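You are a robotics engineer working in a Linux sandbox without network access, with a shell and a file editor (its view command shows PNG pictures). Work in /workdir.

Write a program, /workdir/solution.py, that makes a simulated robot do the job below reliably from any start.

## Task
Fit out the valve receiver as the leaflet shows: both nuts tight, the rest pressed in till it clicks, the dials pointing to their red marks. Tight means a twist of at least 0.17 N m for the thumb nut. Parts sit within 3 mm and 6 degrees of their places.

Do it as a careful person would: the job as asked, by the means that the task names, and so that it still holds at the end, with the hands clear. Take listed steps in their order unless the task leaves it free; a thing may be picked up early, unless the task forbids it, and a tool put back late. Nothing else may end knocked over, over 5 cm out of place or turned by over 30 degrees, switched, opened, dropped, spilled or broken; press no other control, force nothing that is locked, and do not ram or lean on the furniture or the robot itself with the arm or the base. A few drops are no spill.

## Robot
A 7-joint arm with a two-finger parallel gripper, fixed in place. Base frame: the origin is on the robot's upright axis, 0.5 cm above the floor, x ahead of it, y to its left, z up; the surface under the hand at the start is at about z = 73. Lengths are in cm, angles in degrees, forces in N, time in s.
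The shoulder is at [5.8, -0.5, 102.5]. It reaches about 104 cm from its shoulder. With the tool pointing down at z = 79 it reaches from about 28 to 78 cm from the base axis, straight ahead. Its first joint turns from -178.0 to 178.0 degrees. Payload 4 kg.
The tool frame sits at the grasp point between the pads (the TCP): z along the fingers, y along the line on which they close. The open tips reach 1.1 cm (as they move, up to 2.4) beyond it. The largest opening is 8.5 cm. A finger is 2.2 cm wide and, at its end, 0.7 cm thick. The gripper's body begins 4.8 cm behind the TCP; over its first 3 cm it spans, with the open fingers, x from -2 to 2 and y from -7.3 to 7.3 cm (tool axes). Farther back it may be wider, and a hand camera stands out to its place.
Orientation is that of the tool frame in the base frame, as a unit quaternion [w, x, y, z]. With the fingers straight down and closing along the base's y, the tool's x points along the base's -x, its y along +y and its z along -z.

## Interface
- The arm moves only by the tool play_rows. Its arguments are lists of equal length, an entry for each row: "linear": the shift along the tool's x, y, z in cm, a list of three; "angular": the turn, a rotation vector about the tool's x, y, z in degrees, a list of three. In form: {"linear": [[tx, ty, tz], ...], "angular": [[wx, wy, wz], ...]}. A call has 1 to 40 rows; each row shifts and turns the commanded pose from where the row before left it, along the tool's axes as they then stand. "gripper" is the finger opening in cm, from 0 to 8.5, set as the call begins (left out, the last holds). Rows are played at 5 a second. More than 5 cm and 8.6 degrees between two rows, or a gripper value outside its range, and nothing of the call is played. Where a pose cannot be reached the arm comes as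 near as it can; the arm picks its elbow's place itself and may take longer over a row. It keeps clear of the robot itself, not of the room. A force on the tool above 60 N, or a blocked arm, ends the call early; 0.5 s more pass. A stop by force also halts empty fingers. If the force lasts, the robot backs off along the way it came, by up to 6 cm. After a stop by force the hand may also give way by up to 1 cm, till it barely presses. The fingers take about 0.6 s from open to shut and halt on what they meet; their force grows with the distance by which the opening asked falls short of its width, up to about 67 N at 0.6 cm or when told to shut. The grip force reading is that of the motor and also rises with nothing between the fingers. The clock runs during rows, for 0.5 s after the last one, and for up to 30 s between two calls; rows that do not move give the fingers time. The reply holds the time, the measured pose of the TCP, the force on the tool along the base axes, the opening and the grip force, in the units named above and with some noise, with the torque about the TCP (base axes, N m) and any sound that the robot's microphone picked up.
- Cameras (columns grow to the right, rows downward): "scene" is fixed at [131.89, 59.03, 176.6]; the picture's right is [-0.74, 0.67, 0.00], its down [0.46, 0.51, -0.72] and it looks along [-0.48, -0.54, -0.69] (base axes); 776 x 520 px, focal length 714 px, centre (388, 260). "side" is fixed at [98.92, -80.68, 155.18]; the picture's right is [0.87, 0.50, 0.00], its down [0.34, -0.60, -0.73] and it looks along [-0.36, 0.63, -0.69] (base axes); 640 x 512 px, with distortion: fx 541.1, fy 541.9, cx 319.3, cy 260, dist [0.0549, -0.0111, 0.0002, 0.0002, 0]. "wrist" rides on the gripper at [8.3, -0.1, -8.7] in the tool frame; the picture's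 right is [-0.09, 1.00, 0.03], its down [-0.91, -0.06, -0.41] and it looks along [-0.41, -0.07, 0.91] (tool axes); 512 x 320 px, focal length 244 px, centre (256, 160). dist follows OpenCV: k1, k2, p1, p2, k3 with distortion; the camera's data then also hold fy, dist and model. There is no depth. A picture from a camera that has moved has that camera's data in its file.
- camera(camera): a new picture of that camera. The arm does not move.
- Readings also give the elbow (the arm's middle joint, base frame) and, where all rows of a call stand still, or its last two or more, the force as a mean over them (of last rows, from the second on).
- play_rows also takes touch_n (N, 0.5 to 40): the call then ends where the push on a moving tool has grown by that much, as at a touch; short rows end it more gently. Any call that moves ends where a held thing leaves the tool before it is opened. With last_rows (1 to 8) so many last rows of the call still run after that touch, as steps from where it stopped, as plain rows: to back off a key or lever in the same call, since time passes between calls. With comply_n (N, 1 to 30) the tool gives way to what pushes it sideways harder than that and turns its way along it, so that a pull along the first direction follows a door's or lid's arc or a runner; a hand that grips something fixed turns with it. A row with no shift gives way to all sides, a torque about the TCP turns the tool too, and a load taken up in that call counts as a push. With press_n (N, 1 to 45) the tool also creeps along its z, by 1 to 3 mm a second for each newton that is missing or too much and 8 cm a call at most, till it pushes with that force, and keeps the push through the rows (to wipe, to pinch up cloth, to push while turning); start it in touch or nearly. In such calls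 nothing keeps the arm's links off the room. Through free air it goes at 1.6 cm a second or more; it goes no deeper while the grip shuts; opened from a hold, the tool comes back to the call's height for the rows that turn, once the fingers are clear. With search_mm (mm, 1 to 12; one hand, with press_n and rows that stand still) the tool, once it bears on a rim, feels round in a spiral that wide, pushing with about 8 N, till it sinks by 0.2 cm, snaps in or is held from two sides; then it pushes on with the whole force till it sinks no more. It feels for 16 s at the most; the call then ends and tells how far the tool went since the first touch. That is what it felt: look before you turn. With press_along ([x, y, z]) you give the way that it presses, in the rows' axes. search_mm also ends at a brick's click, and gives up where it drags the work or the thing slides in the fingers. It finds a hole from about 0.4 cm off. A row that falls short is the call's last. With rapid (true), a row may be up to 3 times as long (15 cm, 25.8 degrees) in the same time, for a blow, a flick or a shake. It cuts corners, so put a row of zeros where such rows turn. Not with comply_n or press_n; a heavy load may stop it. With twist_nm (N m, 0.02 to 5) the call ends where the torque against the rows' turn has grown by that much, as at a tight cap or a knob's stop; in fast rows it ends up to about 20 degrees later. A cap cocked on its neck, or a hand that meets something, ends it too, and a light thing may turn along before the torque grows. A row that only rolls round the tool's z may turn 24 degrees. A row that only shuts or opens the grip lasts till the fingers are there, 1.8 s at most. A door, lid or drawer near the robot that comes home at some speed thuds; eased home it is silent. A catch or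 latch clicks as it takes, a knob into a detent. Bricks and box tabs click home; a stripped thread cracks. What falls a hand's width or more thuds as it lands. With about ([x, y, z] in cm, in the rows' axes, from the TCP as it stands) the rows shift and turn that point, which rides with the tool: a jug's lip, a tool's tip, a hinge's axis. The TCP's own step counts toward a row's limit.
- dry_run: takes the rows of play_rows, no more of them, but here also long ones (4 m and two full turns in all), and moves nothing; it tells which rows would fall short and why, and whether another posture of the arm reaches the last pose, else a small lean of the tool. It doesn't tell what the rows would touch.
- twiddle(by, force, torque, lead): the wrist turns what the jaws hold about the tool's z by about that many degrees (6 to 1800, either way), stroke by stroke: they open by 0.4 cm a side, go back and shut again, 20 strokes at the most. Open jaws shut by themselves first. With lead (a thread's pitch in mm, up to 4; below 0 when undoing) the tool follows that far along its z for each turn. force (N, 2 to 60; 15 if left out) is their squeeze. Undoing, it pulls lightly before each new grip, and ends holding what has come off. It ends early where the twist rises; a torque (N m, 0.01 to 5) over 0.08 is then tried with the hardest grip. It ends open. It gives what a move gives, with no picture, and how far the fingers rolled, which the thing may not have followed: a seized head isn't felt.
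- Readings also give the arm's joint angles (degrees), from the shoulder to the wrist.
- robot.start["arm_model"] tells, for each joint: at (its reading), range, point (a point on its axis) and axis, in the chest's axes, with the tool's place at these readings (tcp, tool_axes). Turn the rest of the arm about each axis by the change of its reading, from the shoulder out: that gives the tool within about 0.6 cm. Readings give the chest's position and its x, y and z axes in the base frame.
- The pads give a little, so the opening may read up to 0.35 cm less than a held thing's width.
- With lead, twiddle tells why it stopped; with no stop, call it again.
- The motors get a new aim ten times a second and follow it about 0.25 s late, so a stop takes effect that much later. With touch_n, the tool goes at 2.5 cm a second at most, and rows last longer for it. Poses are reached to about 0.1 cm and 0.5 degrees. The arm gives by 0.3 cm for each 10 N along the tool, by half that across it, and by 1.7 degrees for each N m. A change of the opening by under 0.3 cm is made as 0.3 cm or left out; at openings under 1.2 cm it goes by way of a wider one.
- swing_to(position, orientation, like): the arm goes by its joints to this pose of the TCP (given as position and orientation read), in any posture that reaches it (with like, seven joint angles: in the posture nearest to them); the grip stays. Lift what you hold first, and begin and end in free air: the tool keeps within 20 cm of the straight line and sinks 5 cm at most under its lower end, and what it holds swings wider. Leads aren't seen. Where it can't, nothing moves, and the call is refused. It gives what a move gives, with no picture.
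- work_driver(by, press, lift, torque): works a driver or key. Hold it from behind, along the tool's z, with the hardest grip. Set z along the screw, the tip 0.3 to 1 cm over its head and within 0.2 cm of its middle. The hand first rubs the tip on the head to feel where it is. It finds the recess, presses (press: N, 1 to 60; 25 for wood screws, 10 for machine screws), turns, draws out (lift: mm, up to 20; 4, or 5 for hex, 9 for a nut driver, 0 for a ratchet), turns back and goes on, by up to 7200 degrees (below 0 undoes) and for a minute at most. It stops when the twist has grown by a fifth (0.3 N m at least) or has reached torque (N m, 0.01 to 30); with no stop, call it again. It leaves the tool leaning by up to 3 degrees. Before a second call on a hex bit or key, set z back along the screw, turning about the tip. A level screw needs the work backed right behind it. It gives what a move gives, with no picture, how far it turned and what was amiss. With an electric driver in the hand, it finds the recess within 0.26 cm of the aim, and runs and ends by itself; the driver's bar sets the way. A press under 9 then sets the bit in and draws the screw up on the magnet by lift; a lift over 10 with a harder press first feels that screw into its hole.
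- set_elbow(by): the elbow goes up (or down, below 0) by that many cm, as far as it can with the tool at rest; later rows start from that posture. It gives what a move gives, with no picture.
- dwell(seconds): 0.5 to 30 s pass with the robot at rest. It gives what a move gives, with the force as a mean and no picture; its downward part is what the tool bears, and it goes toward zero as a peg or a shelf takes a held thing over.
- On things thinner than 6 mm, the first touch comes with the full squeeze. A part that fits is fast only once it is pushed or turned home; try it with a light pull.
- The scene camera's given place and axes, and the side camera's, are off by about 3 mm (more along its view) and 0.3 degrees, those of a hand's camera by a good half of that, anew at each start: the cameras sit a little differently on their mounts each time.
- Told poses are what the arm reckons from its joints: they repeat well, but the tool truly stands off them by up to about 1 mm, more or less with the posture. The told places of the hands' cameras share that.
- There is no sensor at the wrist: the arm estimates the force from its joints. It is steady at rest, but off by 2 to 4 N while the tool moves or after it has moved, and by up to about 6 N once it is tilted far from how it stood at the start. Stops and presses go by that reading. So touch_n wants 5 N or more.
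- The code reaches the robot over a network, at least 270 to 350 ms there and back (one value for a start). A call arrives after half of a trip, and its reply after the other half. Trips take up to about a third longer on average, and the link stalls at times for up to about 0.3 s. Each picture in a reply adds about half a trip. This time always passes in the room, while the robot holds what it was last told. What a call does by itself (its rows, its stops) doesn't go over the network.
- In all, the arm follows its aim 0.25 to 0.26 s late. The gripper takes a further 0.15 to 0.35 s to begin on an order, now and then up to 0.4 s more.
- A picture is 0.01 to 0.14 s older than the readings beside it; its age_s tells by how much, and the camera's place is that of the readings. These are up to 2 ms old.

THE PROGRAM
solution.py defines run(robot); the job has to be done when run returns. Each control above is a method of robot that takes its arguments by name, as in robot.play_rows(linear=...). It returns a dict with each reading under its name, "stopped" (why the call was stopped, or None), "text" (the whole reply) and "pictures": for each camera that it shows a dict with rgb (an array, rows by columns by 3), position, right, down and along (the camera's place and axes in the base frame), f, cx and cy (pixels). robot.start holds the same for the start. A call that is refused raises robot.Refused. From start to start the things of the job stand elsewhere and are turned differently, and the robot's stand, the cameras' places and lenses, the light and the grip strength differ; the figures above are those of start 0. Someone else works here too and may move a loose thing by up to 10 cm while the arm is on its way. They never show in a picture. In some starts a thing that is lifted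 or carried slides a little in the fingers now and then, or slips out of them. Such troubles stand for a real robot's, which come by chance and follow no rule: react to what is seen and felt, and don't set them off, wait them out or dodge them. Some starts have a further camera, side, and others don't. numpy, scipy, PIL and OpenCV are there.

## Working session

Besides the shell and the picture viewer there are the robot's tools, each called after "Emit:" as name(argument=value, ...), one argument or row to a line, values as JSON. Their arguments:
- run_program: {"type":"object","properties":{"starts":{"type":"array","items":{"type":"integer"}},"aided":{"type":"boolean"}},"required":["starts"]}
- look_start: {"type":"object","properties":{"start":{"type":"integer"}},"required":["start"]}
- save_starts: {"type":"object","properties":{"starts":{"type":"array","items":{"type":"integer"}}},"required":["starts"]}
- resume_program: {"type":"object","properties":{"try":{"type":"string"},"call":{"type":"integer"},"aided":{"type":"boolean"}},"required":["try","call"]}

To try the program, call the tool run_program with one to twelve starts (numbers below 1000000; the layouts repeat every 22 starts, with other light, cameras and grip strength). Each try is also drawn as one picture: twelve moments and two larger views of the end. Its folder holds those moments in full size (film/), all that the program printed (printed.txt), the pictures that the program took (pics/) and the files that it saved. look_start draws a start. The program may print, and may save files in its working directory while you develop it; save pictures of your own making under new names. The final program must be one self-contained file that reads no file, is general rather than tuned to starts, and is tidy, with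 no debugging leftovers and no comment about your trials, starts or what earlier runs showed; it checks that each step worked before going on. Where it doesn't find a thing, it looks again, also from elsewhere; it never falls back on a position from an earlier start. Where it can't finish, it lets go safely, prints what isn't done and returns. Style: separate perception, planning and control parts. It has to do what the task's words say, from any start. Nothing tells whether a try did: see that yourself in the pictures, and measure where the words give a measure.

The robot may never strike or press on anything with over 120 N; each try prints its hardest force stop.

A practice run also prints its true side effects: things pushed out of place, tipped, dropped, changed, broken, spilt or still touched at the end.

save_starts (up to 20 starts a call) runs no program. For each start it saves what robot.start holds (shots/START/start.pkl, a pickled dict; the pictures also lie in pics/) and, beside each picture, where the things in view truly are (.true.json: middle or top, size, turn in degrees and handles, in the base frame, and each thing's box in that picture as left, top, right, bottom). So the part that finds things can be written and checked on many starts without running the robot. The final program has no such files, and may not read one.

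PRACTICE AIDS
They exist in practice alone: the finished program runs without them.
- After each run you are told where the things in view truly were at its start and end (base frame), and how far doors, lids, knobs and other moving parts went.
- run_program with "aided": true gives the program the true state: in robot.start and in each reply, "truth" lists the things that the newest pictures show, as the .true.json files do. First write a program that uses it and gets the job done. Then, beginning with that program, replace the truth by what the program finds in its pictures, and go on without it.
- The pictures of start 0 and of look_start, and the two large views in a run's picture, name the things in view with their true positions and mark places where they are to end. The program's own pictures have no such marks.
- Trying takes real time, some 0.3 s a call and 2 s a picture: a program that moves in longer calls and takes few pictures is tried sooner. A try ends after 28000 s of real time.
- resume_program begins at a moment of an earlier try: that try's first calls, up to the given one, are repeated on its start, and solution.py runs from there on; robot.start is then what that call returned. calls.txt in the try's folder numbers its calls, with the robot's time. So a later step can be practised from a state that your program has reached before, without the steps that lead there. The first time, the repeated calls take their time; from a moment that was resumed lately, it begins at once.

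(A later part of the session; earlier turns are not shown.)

```bash
cd /workdir && cat src/60_control.py src/65_scout.py
```

```text
# ======================================================================================
# Control: moving the hand
# ======================================================================================


class Trouble(Exception):
    """A step that did not work."""


class Impasse(Trouble):
    """A step that is unlikely to work when it is simply tried again."""


def rows_between(start, goal, step, angle):
    """The shifts and turns, in the tool's axes, of rows that lead evenly from one pose to another."""
    spin = turn_vector(start.R.T @ goal.R)
    count = int(max(norm(goal.t - start.t) / step, norm(spin) / angle)) + 1
    return [((goal.t - start.t) / count @ start.R @ R, spin / count)
            for R in turn(np.outer(np.arange(count) / count, spin))]


STILL = (0 * Z, 0 * Z)


class Hand:
    """The robot's controls, and what it last reported."""

    def __init__(self, robot):
        self.robot, self.arm = robot, Arm(robot.start)
        self.part = self.hold = None
        self.clicked = False
        self.note(robot.start)
        told = self.tool.inverse @ View(self.picture("wrist")).camera
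        self.mount = Mount(told, told)

    def note(self, reply):
        """Takes in a reply; returns why the call was stopped, or an empty text."""
        self.tool = Pose(Rotation.from_quat(np.roll(reply["orientation"], -1)).as_matrix(), reply["position"])
        self.joints = np.array(reply["joint angles"])
        self.opening = reply["grip_width"]
        self.force = np.array(reply.get("mean force", reply["contact_force"]))
        self.torque = np.array(reply["torque"])
        self.listen(reply)
        if self.hold:
            part = self.part
            part.pose = self.tool @ self.hold.pose
            if self.opening < 0.5:
                part.last_seen, part.pose = (part.last_seen + part.middle) / 2, None
                self.part = self.hold = None
                raise Trouble("it slipped out of the fingers")
            part.last_seen = part.middle
        return reply.get("stopped") or ""

    def listen(self, reply):
        self.clicked |= any(sound in str(reply.get("heard")) for sound in ("snap", "click"))

    def picture(self, camera):
        reply = self.robot.camera(camera=camera)
        self.listen(reply)
        return reply["pictures"][camera]

    def look(self):
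        return View(self.picture("wrist"), self.mount, self.opening)

    def play(self, rows, **options):
        """Plays rows; returns why they were stopped, or an empty text."""
        options = {name: np.asarray(value).tolist() for name, value in options.items()}
        for begin in range(0, len(rows), 40):
            linear, angular = np.swapaxes(rows[begin:begin + 40], 0, 1).tolist()
            try:
                reply = self.robot.play_rows(linear=linear, angular=angular, **options)
            except self.robot.Refused as refusal:
                raise Trouble(f"a move was refused: {refusal}") from None
            if stopped := self.note(reply):
                return stopped
        return ""

    def move(self, goal, step=3.0, angle=8.0, **options):
        """Moves straight to a pose. A stop for a thing that has left the fingers is no reason to stay."""
        for _ in range(3):
            stopped = self.play(rows_between(self.tool, goal, step, angle), **options)
            if "left the tool" not in stopped:
                break
        return stopped

    def feel_to(self, goal, step, force):
        """Moves to a pose unless something is in the way; returns whether it got there."""
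        return not self.move(goal, step, touch_n=force) or norm(goal.t - self.tool.t) < step

    def grip(self, opening):
        self.play([STILL] * 2, gripper=np.clip(opening, 0, 8.5))

    def release(self, opening):
        """Opens the fingers and draws them off the part."""
        self.part = self.hold = None
        self.grip(opening)
        self.move(self.tool.shifted(way_out(self.tool) * HOVER), 1.0)

    def orbit(self, centre, angle, step, **options):
        """Turns about the z axis of a pose in the tool frame."""
        count = int(abs(angle) / step - 0.01) + 1
        return self.play([(0 * Z, centre.axis * angle / count)] * count, about=centre.t, **options)

    def twist(self, centre):
        """The torque on the tool about the z axis of a pose in the tool frame."""
        centre = self.tool @ centre
        return centre.axis @ (self.torque + np.cross(self.tool.t - centre.t, self.force) / 100)

    def wind(self, start, stance, span):
        """Gives a nut one clockwise stroke and goes back to the start; returns the twist that the nut bore."""
        centre = stance.hold.pose
        self.grip(0)
        if abs(self.opening - stance.hold.width) > 0.5:
            raise Trouble("it is not between the fingers")
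        if self.orbit(centre, -span, 4, twist_nm=0.25):
            self.orbit(centre, -4, 2)
        self.play([STILL] * 2)
        loaded = self.twist(centre)
        self.grip(stance.opening)
        borne = loaded - self.twist(centre)
        turned = wrap(heading(((self.tool @ centre).inverse @ start @ centre).R[:, 0]) - 90) + 90
        log('NUT turned %.0f borne %.2f' % (turned, borne), (start @ centre).inverse((self.tool @ centre).t))  #dbg
        self.orbit(centre, turned, 20, rapid=True)
        if norm(self.tool.t - start.t) > 0.04:
            self.move(start)
        return borne

    def press(self, seat, forces):
        """Pushes along a seat's axis with one force after the other until there is a click, and eases off again.

        The arm gives under the load, so it is led the other way (a shift and a turn) by as much.
        """
        def bear(force, change):
            row = change.reshape(2, 3) / 3 @ self.tool.R
            self.play([row] * 3 + [STILL] * 3, press_n=force, press_along=-seat.axis @ self.tool.R, about=foot)

        start, unloaded, foot = self.tool, self.force, self.tool.inverse(seat.t)
        sideways = np.eye(3) - np.outer(seat.axis, seat.axis)
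        give, lead = np.r_[0.008 * unit((seat.t - self.arm.shoulder) @ sideways), 0, 0, 0], np.zeros(6)
        for force in forces:
            if self.clicked or seat.inverse(self.tool(foot))[2] < -2:
                break
            if force <= 45:
                bear(force, -give * force - lead)
                lead = -give * force
                shift = self.tool(foot) - seat.t - 0.015 * (self.force - unloaded)
                give = (np.r_[shift @ sideways, turn_vector(self.tool.R @ start.R.T) @ sideways] - lead) / force
                give = np.clip(give, *np.outer([-1, 1], [0.025] * 3 + [0.12] * 3))
            else:
                self.play([(-0.008 * (force - 45) * seat.axis @ self.tool.R, 0 * Z)] * 4 + [STILL] * 3)
            log('pressed', force, seat.inverse(self.tool(foot)), turn_vector(self.tool.R @ start.R.T), self.force - unloaded, 'lead', lead)  #dbg
        if lead.any():
            bear(3, -lead)
        log('CLICK' if self.clicked else 'NO CLICK', seat.inverse(self.tool(foot)), turn_vector(self.tool.R @ start.R.T))  #dbg

    def swing(self, joints, halvings=3):
        """Goes to a posture by the joints; in shorter legs where the robot finds no way, and at last by rows."""
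        goal = self.arm.chain(joints[None])[2][0]
        try:
            stopped = self.note(self.robot.swing_to(
                position=goal.t.tolist(), like=joints.tolist(),
                orientation=np.roll(Rotation.from_matrix(goal.R).as_quat(), 1).tolist()))
        except self.robot.Refused:
            if halvings:
                self.swing((self.joints + joints) / 2, halvings - 1)
                return self.swing(joints, halvings - 1)
            log('!swing by rows')  #dbg
            stopped = self.move(goal)
        if "left the tool" in stopped and halvings:
            self.swing(joints, halvings - 1)
        elif stopped:
            raise Trouble(f"the arm was stopped on its way: {stopped}")

    def travel(self, room, goal, wrist_way):
        """Goes up as far as needed, swings over the goal and comes down to it, feeling its way."""
        load = self.hold.pose(self.part.shape.skin(0.8)[0]) if self.hold else np.empty((0, 3))
        for _ in range(4):
            route = room.route(self.tool, self.joints, goal, wrist_way, self.opening, load)
            if route and norm(route[0].t - self.tool.t) < 0.5:
                break
            self.move(route[0] if route else self.arm.raised(self.tool, 5))
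        else:
            raise Trouble("no clear way for the arm")
        for joints in room.swing_legs(self.joints, route[1]):
            self.swing(joints)
        if norm(goal.t - self.tool.t) > 0.5 and not self.feel_to(goal, 1.0, 12):
            self.move(self.arm.raised(self.tool, HOVER))
            raise Trouble("the hand was stopped on its way down")


# ======================================================================================
# Control: looking round
# ======================================================================================

SLANT = 0.7


class Scout:
    """Takes the wrist camera to where it has to look, and keeps the bench up to date."""

    def __init__(self, hand, bench):
        self.hand, self.bench = hand, bench

    def room(self):
        return Room(self.hand.arm, self.bench, self.hand.part)

    def aim(self, room, point, distance, others=(), side=Z):
        """Points the camera at a place, as far as the arm gets."""
        hand = self.hand
        if viewpoint := room.viewpoint(hand.mount.true, point, distance, hand.joints, others, side):
            with suppress(Trouble):
                hand.travel(room, *viewpoint)
                if not hand.hold and hand.opening < 1.5:
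                    hand.grip(8.5)
                return  #dbg
        log('!aim failed', bool(viewpoint))  #dbg

    def look_at(self, room, point, distance, others=(), side=Z):
        self.aim(room, point, distance, others, side)
        return self.hand.look()

    def look_round(self, point, distance):
        """Two views of a point from different sides."""
        room = self.room()
        view = self.look_at(room, point, distance)
        return [view, self.look_at(room, point, distance, [view])]

    def sweep(self, slant):
        """Views all over the table: from straight above, or slanting in toward the cabinet."""
        bench, room, views = self.bench, self.room(), []
        cells = [(column - 2.5, row * (-1) ** column) for column in range(6) for row in (-1, 0, 1)]
        points = [bench.board((15 + 5 * slant) * (X * x + Y * y)) for x, y in cells if slant or abs(x) > 1 or y < 1]
        for point in min(points, points[::-1], key=lambda order: norm(order[0] - self.hand.tool.t)):
            outward = unit((point - bench.cabinet.t) * [1, 1, 0])
            views.append(self.look_at(room, point, 27, side=unit(Z + slant * outward)))
        return views

    def survey(self):
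        """Finds the board, the leaflet, the cabinet and as many of the parts as it can."""
        hand, bench, room = self.hand, self.bench, self.room()
        rough = spot_board([View(hand.picture("scene"))]) or spot_board(
            [self.look_at(room, level(angle) * 55 + Z * NOMINAL_TABLE, 48) for angle in range(-75, 76, 30)])
        for across in (0, -10, 10) if rough else ():
            pictures = []
            for along in range(-40, 41, 16):
                self.aim(room, rough(X * along + Y * across), 40)
                pictures.append(hand.picture("wrist"))
            hand.mount = calibrate_mount(hand.mount.told, pictures, hand.opening)
            if bench.find_fixtures([View(picture, hand.mount, hand.opening) for picture in pictures]):
                break
        else:
            raise Impasse("the board and the cabinet were not found")
        for slant in (0, SLANT):
            if bench.lost:
                views = self.sweep(slant)
                bench.find_parts(bench.lost, views, bench.board.t, (58, 34))
                report(self, 'survey', views)  #dbg
        bench.headroom = 0

    def follow_cabinet(self, views, near):
        """Measures the cabinet in these views; False if it was not there and had to be looked for."""
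        bench = self.bench
        if bench.refit_cabinet(views, near):
            return True
        log('!cabinet lost')  #dbg
        report(self, 'lost', views)  #dbg
        if not any(bench.find_cabinet(self.look_round(bench.cabinet.t, distance)) for distance in (34, 45)):
            raise Trouble("the cabinet is not where it was")
        return False

    def search(self, part):
        """Looks for a lost part round the place where it was last seen, then all over the table."""
        def found(views, centre, half):
            for on_cabinet in (False, True):
                bench.find_parts(bench.lost, views, centre, half, on_cabinet)
            report(self, 'search', views, part)  #dbg
            return part.pose

        bench = self.bench
        if part.last_seen is not None:
            below = np.append(part.last_seen[:2], bench.floor(part.last_seen))
            if found(self.look_round(below, 28), below, 28):
                return
        if not any(found(self.sweep(slant), bench.board.t, (64, 40)) for slant in (0, SLANT)):
            raise Impasse("it is nowhere to be seen")

    def close_views(self, part):
        """Views of a part from close by; of a lying valve also one of its pins."""
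        pose, middle = part.pose, part.middle
        views = self.look_round(middle, 13 + part.shape.radius)
        if part.kind in VALVES and abs(pose.axis[2]) < 0.7:
            views.append(self.look_at(self.room(), pose.t, 16, side=unit(Z - pose.axis)))
        self.follow_cabinet(views, middle)
        return views

    def inspect(self, part):
        """Measures a loose part from close by."""
        for _ in range(3):
            if not part.pose:
                self.search(part)
            views = self.close_views(part)
            self.bench.refit(part, views)
            report(self, 'inspect', views, part)  #dbg
            if part.pose and norm(part.middle - part.last_seen) < 3:
                return
        raise Trouble("it is not where it seemed to be")
```

```bash
cd /workdir && cat src/70_job.py src/90_dbg.py
```

```text
# ======================================================================================
# Control: the job
# ======================================================================================

SNAP_FORCES = (12, 20, 30, 40, 45, 45, 55)
TIGHT = 0.27         # N m; what is asked for, and a margin for the reading
MOST_EFFORT = 15     # attempts at one part; an impasse counts as three


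class Fitter:
    """Fits the parts in the leaflet's order."""

    def __init__(self, robot):
        self.hand, self.bench = Hand(robot), Bench()
        self.scout = Scout(self.hand, self.bench)

    def planner(self, part, without=()):
        return Planner(self.hand.arm, self.hand.mount.true.t, self.bench.without(without), part, self.hand.hold)

    def hover(self, stance):
        """Brings the hand, opened if it is empty, over a stance."""
        hand = self.hand
        if not hand.hold:
            hand.grip(stance.opening)
        up = Z if hand.hold else way_out(stance.tool)
        hand.travel(self.scout.room(), stance.tool.shifted(up * HOVER), stance.wrist_way)

    def grasp(self, part, stance):
        """Shuts the fingers on a part."""
        hand, planned = self.hand, stance.hold
        part.tried.append(stance.tool)
        self.hover(stance)
        part.pose, view = stance.part, hand.look()
        there = self.bench.confirm(part, view)
        log('hover shift', part.pose.t - stance.part.t)  #dbg
        report(self, 'hover', [view], part)  #dbg
        if not there:
            raise Trouble("it has moved")
        arrived = hand.feel_to(part.pose @ planned.pose.inverse, 0.4, 7)
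        in_hand = hand.tool.inverse @ part.pose
        if arrived:
            hand.grip(0)
        log('width', hand.opening, 'for', planned.width, 'arrived', arrived)  #dbg
        if not (arrived and 0.5 < hand.opening < planned.width + 0.6):
            hand.release(stance.opening)
            raise Trouble("the fingers did not get hold of it")
        hold = Hold(in_hand, planned.contact, hand.opening + 0.1, np.inf, in_hand)
        if (firm := squeezed(part, hold)) and abs(hold.width - planned.width) < 0.5:
            hold.cost, hold.expected = planned.cost, firm
        hand.part, hand.hold = part, hold

    def take(self, part, stance):
        hand = self.hand
        log('plan', getattr(stance, 'note', 'direct'), '%.1f' % stance.cost, 'lean', angle_between(stance.tool.axis, -Z).round(), stance.hold.contact, stance.opening, part.kind.name)  #dbg
        self.grasp(part, stance)
        if not hand.feel_to(hand.tool.shifted(Z * HOVER), 0.5, 25):
            hand.release(stance.opening)
            raise Trouble("it does not come away")
        view = hand.look()
        refit_hold(part, hand.hold, view)
        report(self, 'lifted', [view], part)  #dbg

    def put_away(self, taken):
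        """Empties the hand: at a place that suits the next grip, else at any free one, else where the part came from."""
        hand, part = self.hand, self.hand.part
        for anyhow in (False, True, True):
            if hand.hold and (stance := self.planner(part).laying_down(anyhow) or anyhow and taken):
                log('laying %.1f' % stance.cost, 'anyhow' * anyhow, 'back' * (stance is taken), stance.part.t)  #dbg
                with suppress(Trouble):
                    self.hover(stance)
                    hand.feel_to(stance.tool.shifted(Z * 0.05), 0.4, 7)
                    hand.release(stance.opening)
                if hand.hold:
                    part.tried.append(stance.tool)
        if hand.hold:
            hand.feel_to(hand.tool.shifted(Z * (self.bench.table - hand.tool.t[2])), 0.4, 7)
            hand.release(hand.opening + 1)

    def line_up(self, part, stance):
        """Brings the held part just over its seat; returns the seat's pose, or None if the plan no longer holds."""
        hand, bench, hold = self.hand, self.bench, self.hand.hold
        on_cabinet = bench.cabinet.inverse @ stance.part
        self.hover(stance)
        for height in (0.8, 0.25):
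            view = hand.look()
            _, slid = refit_hold(part, hold, view)
            report(self, 'seat', [view], part)  #dbg
            if not self.scout.follow_cabinet([view], stance.part.t) or slid:
                return None
            seat = bench.cabinet @ on_cabinet
            hand.move(seat.shifted(seat.axis * (part.depth + height)) @ hold.pose.inverse, 0.5, 4)
        return seat

    def insert(self, part, seat):
        """Lowers the held part into its seat, trying spot after spot if it lands beside the holes."""
        def tool_at(spot, height):
            spin = turn(Z * np.degrees(spot[2] / part.kind.lever if part.kind.lever else 0))
            return seat @ Pose(spin, along * spot[0] + np.cross(Z, along) * spot[1] + Z * height) @ hand.hold.pose.inverse

        def height():
            return seat.inverse(part.pose.t)[2]

        hand, entered = self.hand, part.depth - 0.3
        sight = (seat.t - hand.tool(hand.mount.true.t)) @ seat.R
        along, spot, groping = unit(sight * [1, 1, 0]), np.zeros(3), None
        for _ in range(25):
            hand.play(rows_between(hand.tool, tool_at(spot, entered), 0.07, 1)
                      + rows_between(tool_at(spot, entered), tool_at(spot, -0.3), 0.12, 1), touch_n=6)
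            log('poke', spot, 'h %.2f' % (height() - part.depth), (seat.inverse @ part.pose).t, 'elev %.0f' % (angle_between(sight, Z) - 90))  #dbg
            if height() < entered or hand.clicked:
                return True
            if not groping:
                report(self, 'stuck', [hand.look()], part)  #dbg
                nearer = 0.5 * (height() - part.depth) * norm(sight[:2]) / max(-sight[2], 1)
                groping = Groping(X * np.clip(-nearer, -0.15, 0.15), (0.1, 0.04, 0.035 if part.kind.lever else 0.001))
            groping.missed(spot)
            lifted, spot, clear = tool_at(spot, height() + 0.3), groping.next_spot(), height() + 0.3
            hand.play(rows_between(hand.tool, lifted, 0.3, 2) + [STILL] + rows_between(lifted, tool_at(spot, clear), 0.3, 4))
        hand.move(tool_at(np.zeros(3), height()))
        hand.play([STILL] * 10, press_n=10, search_mm=4, press_along=-seat.axis @ hand.tool.R)
        log('searched', (seat.inverse @ part.pose).t)  #dbg
        return height() < entered or hand.clicked

    def press_home(self, part, opening):
        """Presses the held part into its seat and lets go of it; False, and still held, if it is not in the seat."""
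        hand, bench = self.hand, self.bench
        hand.press(Pose(bench.cabinet.R, part.pose.t), {NUT: (), TRANSFORMER: (10,)}.get(part.kind, SNAP_FORCES))
        part.clicked = hand.clicked
        log('eased', bench.misfit(part).t, turn_vector(bench.misfit(part).R))  #dbg
        if not part.clicked:
            view = hand.look()
            refit_hold(part, hand.hold, view)
            bench.refit_cabinet([view], part.pose.t)
            log('noclick misfit', bench.misfit(part).t, turn_vector(bench.misfit(part).R))  #dbg
            report(self, 'noclick', [view], part)  #dbg
            if not bench.is_in_seat(part):
                return False
        hand.release(opening)
        part.seated = part.clicked
        part.done = part.clicked and part.kind not in (NUT, DIAL)
        part.tried.clear()
        view = hand.look()
        bench.refit_cabinet([view], part.pose.t)
        report(self, 'done', [view], part)  #dbg
        return True

    def seat(self, part, stance):
        """One try at getting the held part into its seat."""
        hand = self.hand
        if seat := self.line_up(part, stance):
            part.tried.append(stance.tool)
            hand.clicked = False
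            if not (self.insert(part, seat) and self.press_home(part, stance.opening)):
                hand.move(hand.tool.shifted(seat.axis * HOVER), 0.5)

    def fetch(self, part):
        """Takes a loose part and seats it or, if it cannot be held well for that, lays it down elsewhere."""
        taken = self.planner(part).taking()
        if not taken:
            if part.effort > 2:
                self.make_room(part)
            raise Impasse("there is no way to take it")
        try:
            self.take(part, taken)
            for _ in range(4):
                if not (stance := self.hand.hold and self.planner(part).seating(taken)):
                    break
                log('seating %.1f' % stance.cost, 'lean', angle_between(stance.tool.axis, -Z).round())  #dbg
                self.seat(part, stance)
        finally:
            self.put_away(taken)

    def make_room(self, part):
        """Frees a part that cannot be taken: lays aside a neighbour that is in the way, or pushes the part along."""
        neighbours = self.bench.neighbours(part, 5)
        for other in neighbours if self.planner(part, neighbours).taking() else ():
            self.scout.inspect(other)
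            if taken := self.planner(other).taking(aside=True):
                try:
                    return self.take(other, taken)
                finally:
                    self.put_away(taken)
        if raking := part.pose and self.planner(part).raking():
            self.rake(*raking)
            part.pose = part.pose.shifted(raking[2])

    def rake(self, tool, wrist_way, shift):
        hand = self.hand
        log('!rake', shift)  #dbg
        hand.grip(0)
        hand.travel(self.scout.room(), tool.shifted(Z * HOVER), wrist_way)
        if hand.feel_to(tool, 0.4, 7):
            hand.feel_to(tool.shifted(shift), 0.3, 10)
        hand.move(hand.arm.raised(hand.tool, HOVER), 1.0)

    def tighten(self, nut):
        """Runs a nut down its stud, stroke by stroke, until it is tight."""
        hand, bench = self.hand, self.bench
        stance, span = self.planner(nut).stroke()
        log('stroke %.1f' % stance.cost, span, 'lean', angle_between(stance.tool.axis, -Z).round(), stance.hold.contact)  #dbg
        if not stance:
            raise Impasse("there is no way to turn it")
        stance.opening = min(stance.opening, stance.hold.width + 0.9)
        on_cabinet = (bench.cabinet.inverse @ stance.tool).shifted(Z * 0.25)
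        nut.tried.append(stance.tool)
        self.hover(stance)
        if not self.scout.follow_cabinet([hand.look()], stance.part.t):
            raise Trouble("the cabinet has moved")
        try:
            if not hand.feel_to(bench.cabinet @ on_cabinet, 0.4, 7):
                raise Trouble("the fingers did not get round it")
            nut.done = any(hand.wind(bench.cabinet @ on_cabinet, stance, span) > TIGHT for _ in range(2800 // span + 6))
        finally:
            hand.release(stance.opening)
        views = self.scout.look_round(bench.cabinet.t, 28)
        self.scout.follow_cabinet(views, stance.part.t)
        report(self, 'done', views, nut)  #dbg

    def set_dial(self, dial):
        """Checks that a dial points to its mark, and turns it there if it does not."""
        hand, bench = self.hand, self.bench
        dial.pose = bench.seat(dial)
        views = self.scout.close_views(dial)
        _, dial.pose = bench.sharpen(dial, dial.pose, views, bench.screens(dial, dial.middle))
        error = heading(bench.misfit(dial).R[:, 0])
        log('!dial error %.1f' % error)  #dbg
        report(self, 'dial', views, dial)  #dbg
        dial.done = abs(error) < 3
        if dial.effort <= 2 and dial is bench.parts[5]: dial.done, error = False, error + 10  #dbg
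        if not dial.done and (stance := self.planner(dial).goal.best()):
            self.grasp(dial, stance)
            hand.orbit(hand.tool.inverse @ bench.seat(dial), -error, 2, twist_nm=0.2)
            hand.release(stance.opening)

    def press_again(self, part):
        """Takes a fresh grip on a part that is in its seat but not home, and presses it."""
        if not (stance := self.planner(part).goal.best()):
            raise Impasse("there is no way to press it")
        stance.part = stance.part.shifted(Z * max(self.bench.misfit(part).t[2], 0))
        self.grasp(part, stance)
        self.hand.clicked = False
        if not self.press_home(part, stance.opening):
            self.hand.release(stance.opening)

    def advance(self, part):
        """Looks how a part stands, and does the next thing that it needs."""
        if part.kind is DIAL and part.clicked:
            return self.set_dial(part)
        self.scout.inspect(part)
        part.seated = self.bench.is_in_seat(part)
        if not part.seated:
            return self.fetch(part)
        log('!in seat', self.bench.misfit(part).t)  #dbg
        if part.kind is NUT:
            return self.tighten(part)
        if part.kind is TRANSFORMER and self.bench.misfit(part).t[2] < 0.25:
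            part.done = True
        else:
            self.press_again(part)

    def attempt(self, part):
        part.effort += 1
        mark(self, part, part.effort)  #dbg
        try:
            self.advance(part)
        except Trouble as trouble:
            log('TROUBLE', trouble)  #dbg
            part.trouble = str(trouble)
            part.effort += 2 * isinstance(trouble, Impasse)
        except Exception:  #dbg
            import traceback; log('!CRASH', traceback.format_exc()); part.effort += 4  #dbg

    def work(self):
        """Does the steps in order. Within a step, a part that gives trouble waits for the others."""
        self.scout.survey()
        parts = iter(self.bench.parts)
        for step in [[next(parts) for _ in step] for step in STEPS]:
            while pending := [part for part in step if not part.done and part.effort < MOST_EFFORT]:
                self.attempt(min(pending, key=lambda part: part.effort // 3))

    def withdraw(self):
        """Leaves the hand empty and well above the bench."""
        hand = self.hand
        with suppress(Trouble):
            if hand.hold:
                hand.release(hand.opening + 1)
            hand.move(hand.arm.raised(hand.tool, max(self.bench.table + 32 - hand.tool.t[2], 0)))


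def run(robot):
    robot = Spy(robot)  #dbg
    fitter = Fitter(robot)
    try:
        fitter.work()
    except Trouble as trouble:
        print(f"Nothing is fitted: {trouble}.")
    fitter.withdraw()
    for part in fitter.bench.parts:
        if not part.done:
            print(f"The {part.kind.name} is not done: {part.trouble}.")


import os, time, pickle, builtins
np.set_printoptions(precision=2, suppress=True, linewidth=220, legacy='1.25')
_DBG = dict(file=None, truth=None, calls=0, time=0.0, n=0)


def log(*a):
    if _DBG['file']:
        builtins.print(*a, file=_DBG['file'], flush=True)


class Spy:
    KNOWN = ('text', 'time', 'position', 'orientation', 'contact_force', 'torque', 'grip_width', 'grasp_force', 'joint angles', 'elbow',
             'chest position', 'chest axes', 'truth', 'pictures', "joints allow a turn about the tool's z of", 'mean force')

    def __init__(self, robot):
        self._r, self.start, self.Refused = robot, robot.start, robot.Refused
        _DBG['file'] = open('log.txt', 'w')
        _DBG['t0'] = time.time()

    def __getattr__(self, name):
        def call(**k):
            short = {a: (np.round(b, 2).tolist() if not isinstance(b, (str, bool)) else b) for a, b in k.items() if a not in ('linear', 'angular', 'position', 'orientation', 'like', 'press_along', 'about')}
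            if 'linear' in k:
                short = dict(n=len(k['linear']), d=np.sum(k['linear'], 0).round(2).tolist(), **short)
            try:
                r = getattr(self._r, name)(**k)
            except self.Refused as e:
                log('   .', name, 'REFUSED', e)
                raise
            finally:
                _DBG['calls'] += 1
            if r.get('truth'):
                _DBG['truth'] = r['truth']
            if name != 'camera' and 'position' in r:
                _DBG['time'] = r['time']
                ex = {a: (b.split(';')[0] if isinstance(b, str) else b) for a, b in r.items() if a not in self.KNOWN and b is not None and not a.startswith('stopped in')}
                if 'like' in k and np.abs(np.array(k['like']) - r['joint angles']).max() > 8:
                    ex['WANTED'] = np.round(k['like'])
                log('   .', _DBG['calls'], r['time'], name[:5], short, 'p', r['position'], 'F', r.get('mean force', r['contact_force']), 'T', r['torque'], 'g', r['grip_width'], r['grasp_force'],
                    'q', np.round(r['joint angles']).astype(int).tolist(), ex or '')
            return r
        return call


def truth_of(part):
    key = {'orange coil': 'orange', 'green coil': 'green', 'pilot light': 'pilot', 'thumb nut': 'nut'}.get(part.kind.name, part.kind.name)
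    ts = [t for t in _DBG['truth'] or [] if key in t['name']]
    if not ts or part.pose is None:
        return ''
    t = min(ts, key=lambda t: norm(t['centre'] - part.middle))
    return f"true-est {np.array(t['centre']) - part.middle} tilt {t['tilt']}/{angle_between(part.pose.axis, Z):.0f} yaw {t['yaw']}/{heading(part.pose.R[:, 0]):.0f}"


def overlay(view, items, centre=None, half=None, out=400):
    if centre is not None:
        u = view.project(np.array(centre)); k = out / 2 / (half * view.focal / norm(centre - view.camera.t)); off = out / 2 - k * u; size = (out, out)
    else:
        k, off, size = 1, np.zeros(2), tuple(map(int, view.size))
    im = cv2.warpAffine(view.rgb[..., ::-1].copy(), np.array([[k, 0, off[0]], [0, k, off[1]]], float), size, flags=cv2.INTER_CUBIC)
    for n, (sh, po) in enumerate(items):
        t = Tracing(sh, po, view, items[:1] if n else ())
        for a, b in zip(view.project(po(t.points - t.spans * .2)) * k + off, view.project(po(t.points + t.spans * .2)) * k + off):
            if max(abs(a).max(), abs(b).max()) < 5000:
                cv2.line(im, tuple((a * 16).astype(int)), tuple((b * 16).astype(int)), (0, 255, 0) if n else (255, 0, 255), 1, cv2.LINE_AA, 4)
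    return im


def plain(view):
    return dict(rgb=view.rgb, f=view.focal, centre=view.centre, camera=(view.camera.R, view.camera.t), opening=view.opening,
                tool=(view.tool.R, view.tool.t) if hasattr(view, 'tool') else None)


def state(fitter):
    B = fitter.bench
    return dict(scale=B.scale, table=B.table, cloth=B.cloth, table_outline=B.table_outline, seats=[p.seated for p in B.parts],
                poses=[p and (p.R, p.t) for p in [B.board, B.cabinet, B.leaflet] + [p.pose for p in B.parts]],
                mount=[(m.R, m.t) for m in (fitter.hand.mount.told, fitter.hand.mount.true)], joints=fitter.hand.joints, shoulder=fitter.hand.arm.shoulder)


def report(fitter, tag, views, part=None):
    if not _DBG['file']:
        return
    B = fitter.bench
    _DBG['n'] += 1
    name = f"d{_DBG['n']:03d}_{tag}" + ('_' + part.kind.name.replace(' ', '') if part else '')
    if part is None:
        for p in B.parts:
            log('  ', p.kind.name, 'q %.2f' % p.quality, truth_of(p))
        ims = [overlay(v, B.screens()) for v in views]
        ims += [ims[0] * 0] * (-len(ims) % 3)
        im = np.vstack([np.hstack(ims[k:k + 3]) for k in range(0, len(ims), 3)])
    elif part.pose is None:
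        log(name, 'not found')
        im = np.hstack([overlay(v, []) for v in views])
    else:
        log(name, 'q %.2f' % quality(part.shape, part.pose, views, B.screens(part, part.middle)), truth_of(part))
        im = np.hstack([overlay(v, [(part.shape, part.pose), (B.cabinet_shape, B.cabinet), (B.holder_shape, B.board)], part.middle, part.shape.radius + 2.5) for v in views])
    cv2.imwrite(name + '.jpg', im)
    with open('views.pkl', 'ab') as f:
        pickle.dump(dict(name=name, part=part and B.parts.index(part), state=state(fitter), truth=_DBG['truth'],
                         views=[{**plain(v), 'rgb': cv2.imencode('.jpg', v.rgb, [cv2.IMWRITE_JPEG_QUALITY, 96, cv2.IMWRITE_JPEG_SAMPLING_FACTOR, cv2.IMWRITE_JPEG_SAMPLING_FACTOR_444])[1]} for v in views]), f)


def mark(fitter, part, attempt):
    log(f"== {part.kind.name} attempt {attempt} call {_DBG['calls']} t {_DBG['time']:.0f} cpu {time.process_time():.0f} wall {time.time() - _DBG['t0']:.0f}")
    with open('states.pkl', 'ab') as f:
        pickle.dump((_DBG['calls'], state(fitter)), f)
```

```bash
cd /workdir && cat dev/lib.py dev/why.py dev/ed.py dev/build.py dev/both.sh dev/horn2.py; ls dev runs | head -120
```

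```text
"""exec the src files into this module"""
import os
os.environ['OMP_NUM_THREADS']='1';os.environ['OPENBLAS_NUM_THREADS']='1'
import glob,sys,time,pickle
sys.path.insert(0,'/workdir/dev')
for _f in sorted(glob.glob('/workdir/src/*.py')): exec(compile(open(_f).read(),_f,'exec'))
import data as D
from mont import mont
def draw(view,items,k=2,centre=None,half=None,out=None,dots=False):
    """overlay (shape,pose) items; optional crop round a 3D centre"""
    if centre is not None:
        u=view.project(np.array(centre));h=half*view.focal/norm(centre-view.camera.t);k=out/2/h;off=out/2-k*u;size=(out,out)
    else: off=np.array([k/2-.5]*2);size=tuple(int(x*k) for x in view.size)
    im=cv2.warpAffine(view.rgb[...,::-1].copy(),np.array([[k,0,off[0]],[0,k,off[1]]]),size,flags=cv2.INTER_CUBIC)
    for n,(sh,po) in enumerate(items):
        P,S,M,C=sh.outline(po.inverse(view.camera.t));ok=view.shows(po(P))
        for a,b,o in zip(view.project(po(P-S*.25))*k+off,view.project(po(P+S*.25))*k+off,ok):
            if max(abs(a).max(),abs(b).max())<5000:cv2.line(im,tuple((a*16).astype(int)),tuple((b*16).astype(int)),(255,0,255) if o else (0,255,0),1,cv2.LINE_AA,4)
    return im
def tool_of(r):
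    q=r['orientation'];return Pose(Rotation.from_quat([q[1],q[2],q[3],q[0]]).as_matrix(),r['position'])
def told_mount(s):
    S=D.start(s);return tool_of(S).inverse@View(S['pictures']['wrist']).camera
_cache={}
def load(s,run='00[56]'):
    """-> list of (name, View), truth, scale"""
    L=D.log(s,run);W=[l for l in L if l[0]!='scene']
    M=calibrate_mount(told_mount(s),[w[1] for w in W[:8]],8.52)
    T=D.truth(L);cab=D.get(T,'cabinet') or D.get(D.truth(D.log(s)),'cabinet')
    V=[(l[0],View(l[1],M,8.52) if l[0]!='scene' else View(l[1])) for l in L]
    for (n,v),l in zip(V,L):v.truth=l[2];v.name=n
    return [v for n,v in V],T,(cab[0]['size'][0]+cab[0]['size'][1])/46
def param_fit(fn,par,inst,free=None,reaches=(3,2,2,1.5,1.5,1.2,1.2),scale_sd=1e-4,spacing=.25,damp=.15):
    """inst: list of [pose,views,scale]; par dict updated in place"""
    free=free or list(par)
    for reach in reaches:
        n=len(free);H=np.eye(n)/damp**2;g=np.zeros(n);sup=[]
        sh=Shape(fn(par),1,spacing);eps=1e-6
        shs=[Shape(fn({**par,k:par[k]+eps}),1,spacing) for k in free]
        for x in shs:x.hides=lambda p,e:sh._last
        oh=sh.hides
        def hid(p,e): sh._last=oh(p,e);return sh._last
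        sh.hides=hid
        back=[]
        for I in inst:
            pose,views,s=I;J=[];r=[];w=[];ll=0
            for v in views:
                eye=pose.inverse(v.camera.t)/s
                P,S,M,C=sh.outline(eye);keep=v.shows(pose(P*s))
                if keep.sum()<3:continue
                try:dP=np.stack([(x.outline(eye)[0]-P)/eps for x in shs],1)[keep]*s@pose.R.T
                except Exception as e:continue
                t=Tracing.__new__(Tracing);t.view=v;t.points=P[keep]*s;t.spans=S[keep]*s;t.trust=np.where(C[keep],.4,1);t.materials=M[keep]
                m,ra,le,cl=t.match(pose,reach);Q=pose(t.points)-pose.t
                J.append(np.c_[ra,np.radians(np.cross(Q,ra)),dot(ra,Q),dot(dP,ra[:,None])]);r.append(m)
                wd=max(.5*reach,.8);w.append(le*cl/(1+(m/wd)**2)**2/wd**2);ll+=le.sum()
            if not J:continue
            J=np.vstack(J);r=np.concatenate(r);w=np.concatenate(w);A=(J.T*w)@J;b=(J.T*w)@r;sup.append(w.sum()*wd**2/ll)
            A[:7,:7]+=np.diag(np.array([.3,.3,.3,3,3,3,scale_sd])**-2.);Ai=np.linalg.inv(A[:7,:7])
            H+=A[7:,7:]-A[7:,:7]@Ai@A[:7,7:];g+=b[7:]-A[7:,:7]@Ai@b[:7];back.append((I,Ai,A[:7,7:],b[:7]))
        d=np.linalg.solve(H,g)
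        for k,x in zip(free,d):par[k]+=x
        for I,Ai,B,b in back:
            x=Ai@(b-B@d);I[0]=Pose(turn(x[3:6])@I[0].R,I[0].t+x[:3]);I[2]*=1+x[6]
    print({k:round(float(par[k]),3) for k in par},'support',np.round(np.mean(sup),3))
def bench(s):
    d=pickle.load(open(f'/workdir/tmp/bench{s}.pkl','rb'));B=Bench();P=[p and Pose(*p) for p in d['poses']]
    B.board,B.cabinet,B.leaflet=P[:3];B.set_scale(d['scale']);B.cloth=d['cloth'];B.table_outline=d['table_outline']
    for p,q in zip(B.parts,P[3:]):p.pose=q
    B.headroom=0
    return B
def unplain(d):
    v=View.__new__(View);v.rgb=cv2.imdecode(d['rgb'],1);v.focal=d['f'];v.centre=d['centre'];v.camera=Pose(*d['camera']);v.opening=d['opening'];v.size=np.array(v.rgb.shape[1::-1]);v.votes={}
    if d['tool']:v.tool=Pose(*d['tool'])
    return v
def bench_of(d):
    B=Bench();P=[p and Pose(*p) for p in d['poses']]
    B.board,B.cabinet,B.leaflet=P[:3];B.set_scale(d['scale']);B.cloth=d['cloth'];B.table_outline=d['table_outline'];B.headroom=0
    for p,q,s in zip(B.parts,P[3:],d['seats']):p.pose=q;p.seated=bool(s)
    return B
def records(run,s,name='views'):
    out=[]
    with open(f'/workdir/runs/{run:03d}_start{s}/{name}.pkl','rb') as f:
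        while True:
            try:out.append(pickle.load(f))
            except EOFError:return out
def rec(run,s,n):
    r=[r for r in records(run,s) if r['name'].startswith(f'd{n:03d}')][0];B=bench_of(r['state'])
    return B,(B.parts[r['part']] if r['part'] is not None else None),[unplain(v) for v in r['views']],r
def starts_of(run):return sorted(int(d.split('start')[1]) for d in glob.glob(f'/workdir/runs/{run:03d}_start*'))
def sheet(ims,C=6,path='/workdir/tmp/a.png'):
    ims=list(ims);C=min(C,len(ims));ims+=[ims[0]*0]*(-len(ims)%C)
    cv2.imwrite(path,np.vstack([np.hstack(ims[k:k+C]) for k in range(0,len(ims),C)]))
def tag(im,text):
    cv2.putText(im,text,(3,14),0,.45,(0,255,255),1,cv2.LINE_AA);return im
def key_of(kind):return {'orange coil':'orange','green coil':'green','pilot light':'pilot','thumb nut':'nut'}.get(kind.name,kind.name)
from lib import *
from collections import defaultdict
for a in sys.argv[1:]:
    run,s,n=map(int,a.replace(':','_').split('_'))
    B,p,V,r=rec(run,s,n);arm=Arm({'chest position':r['state']['shoulder']-6*X})
    P=Planner(arm,np.array([8.3,0,-8.7]),B,p);G=P.firm;src=P.site(p.pose,G)
    d=B.seat(p).inverse(arm.shoulder)
    print('==',a,p.kind.name,'seat %.0f h%.0f'%(norm(d[:2]),heading(d)),'src dist %.0f'%norm((p.middle-arm.shoulder)[:2]),'up',p.pose.R[2],'on board',B.board.inverse(p.middle).round(1),'cab',B.cabinet.inverse(p.middle).round(1),'relay %.1f'%P.relays[0][0])
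    for name,S in(('goal',P.goal),('src',src)):
        g=defaultdict(dict)
        for i in np.flatnonzero(np.isfinite(S.all_costs)):
            ax=S.pose.R.T@S.tools.R[i][:,2];lean=round(angle_between(ax,-Z));h=round(heading(-ax)/30)*30%360 if lean%180 else 0
            g[lean][h]=min(g[lean].get(h,99),S.all_costs[i]+G.costs[i%len(G.costs)])
        print(name,' | '.join(f'L{k}: '+','.join(f'{h}({c:.1f})' for h,c in sorted(v.items())) for k,v in sorted(g.items())))
    T=P.taking();print('plan',getattr(T,'note','direct'),T.cost)
def sub(p,a,b,n=1):
    import glob
    p=glob.glob('/workdir/src/'+str(p)+'*')[0];s=open(p).read();assert a in s,(p,a);open(p,'w').write(s.replace(a,b,n))
def between(p,a,b,new):
    """replace from the start of a up to (not including) b; b None = end of file"""
    import glob
    p=glob.glob('/workdir/src/'+str(p)+'*')[0];s=open(p).read();i=s.index(a);j=len(s) if b is None else s.index(b,i+1);open(p,'w').write(s[:i]+new+s[j:])
"""python dev/build.py [final] [extra files appended]"""
import glob,sys
final='final' in sys.argv
text=''
for f in sorted(glob.glob('/workdir/src/*.py'))+[a for a in sys.argv[1:] if a.endswith('.py')]:
    if final and 'dbg' in f:continue
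    text+=''.join(l for l in open(f) if not(final and '#dbg' in l))
compile(text,'solution.py','exec');open('/workdir/solution.py','w').write(text);print(text.count('\n'),'lines')
python $1 1 2 3 4 5 6 29 8 31 10 11 > /workdir/tmp/o1 2>&1 & python $1 12 22 13 14 15 16 17 18 19 20 > /workdir/tmp/o2 2>&1; wait; cat /workdir/tmp/o1 /workdir/tmp/o2
from lib import *
arm=Arm({'chest position':[0,0,102.48]})
for s in map(int,sys.argv[1:]):
    B=bench(s);p=B.parts[-1];t=time.time()
    for o in B.parts[:-1]:o.pose=B.seat(o);o.seated=True
    P=Planner(arm,np.array([8.3,0,-8.7]),B,p);T=P.taking();d=B.seat(p).inverse(arm.shoulder);G=P.firm
    src=P.site(p.pose,G)
    ax=G.tools.axis[np.isfinite(P.goal.costs)]
    print(s,'seat %.0f h%.0f'%(norm(d[:2]),heading(d)),'goal %.1f n%d'%(P.goal.best().cost,np.isfinite(P.goal.costs).sum()),sorted({round(heading(-a)/30)*30%360 for a in ax if a[2]>-.99}),'| up',p.pose.R[2].round(1),'dist %.0f'%norm((p.middle-arm.shoulder)[:2]),'src %.1f'%src.best().cost,getattr(T,'note','direct'),'%.1f'%T.cost,'%.0fs'%(time.time()-t),flush=True)
dev:
both.sh
brief.py
build.py
clicks.py
colours.py
data.py
deflect.py
ed.py
errs.py
errs2.py
fitcab.py
fithorn.py
fitleaf.py
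fitmat.py
fitparts.py
fitparts2.py
gather.py
horn1.py
horn2.py
kin0.py
lib.py
lint.py
mont.py
nutlog.py
pk.py
pokes.py
show.py
slides.py
swings.py
t1.py
testplan.py
testroll.py
testsurvey.py
track.py
vroll.py
why.py

runs:
003_start0
004_start0
005_start1
005_start10
005_start11
005_start12
005_start2
005_start29
005_start3
005_start31
005_start4
005_start5
005_start6
005_start8
006_start13
006_start14
006_start15
006_start16
006_start17
006_start18
006_start19
006_start20
006_start22
007_start12
007_start14
007_start20
008_start6
009_start1
009_start10
009_start13
009_start14
009_start18
009_start2
009_start3
009_start8
010_start0
010_start1
010_start13
010_start14
010_start15
010_start16
010_start2
010_start29
010_start3
010_start31
010_start4
010_start6
```

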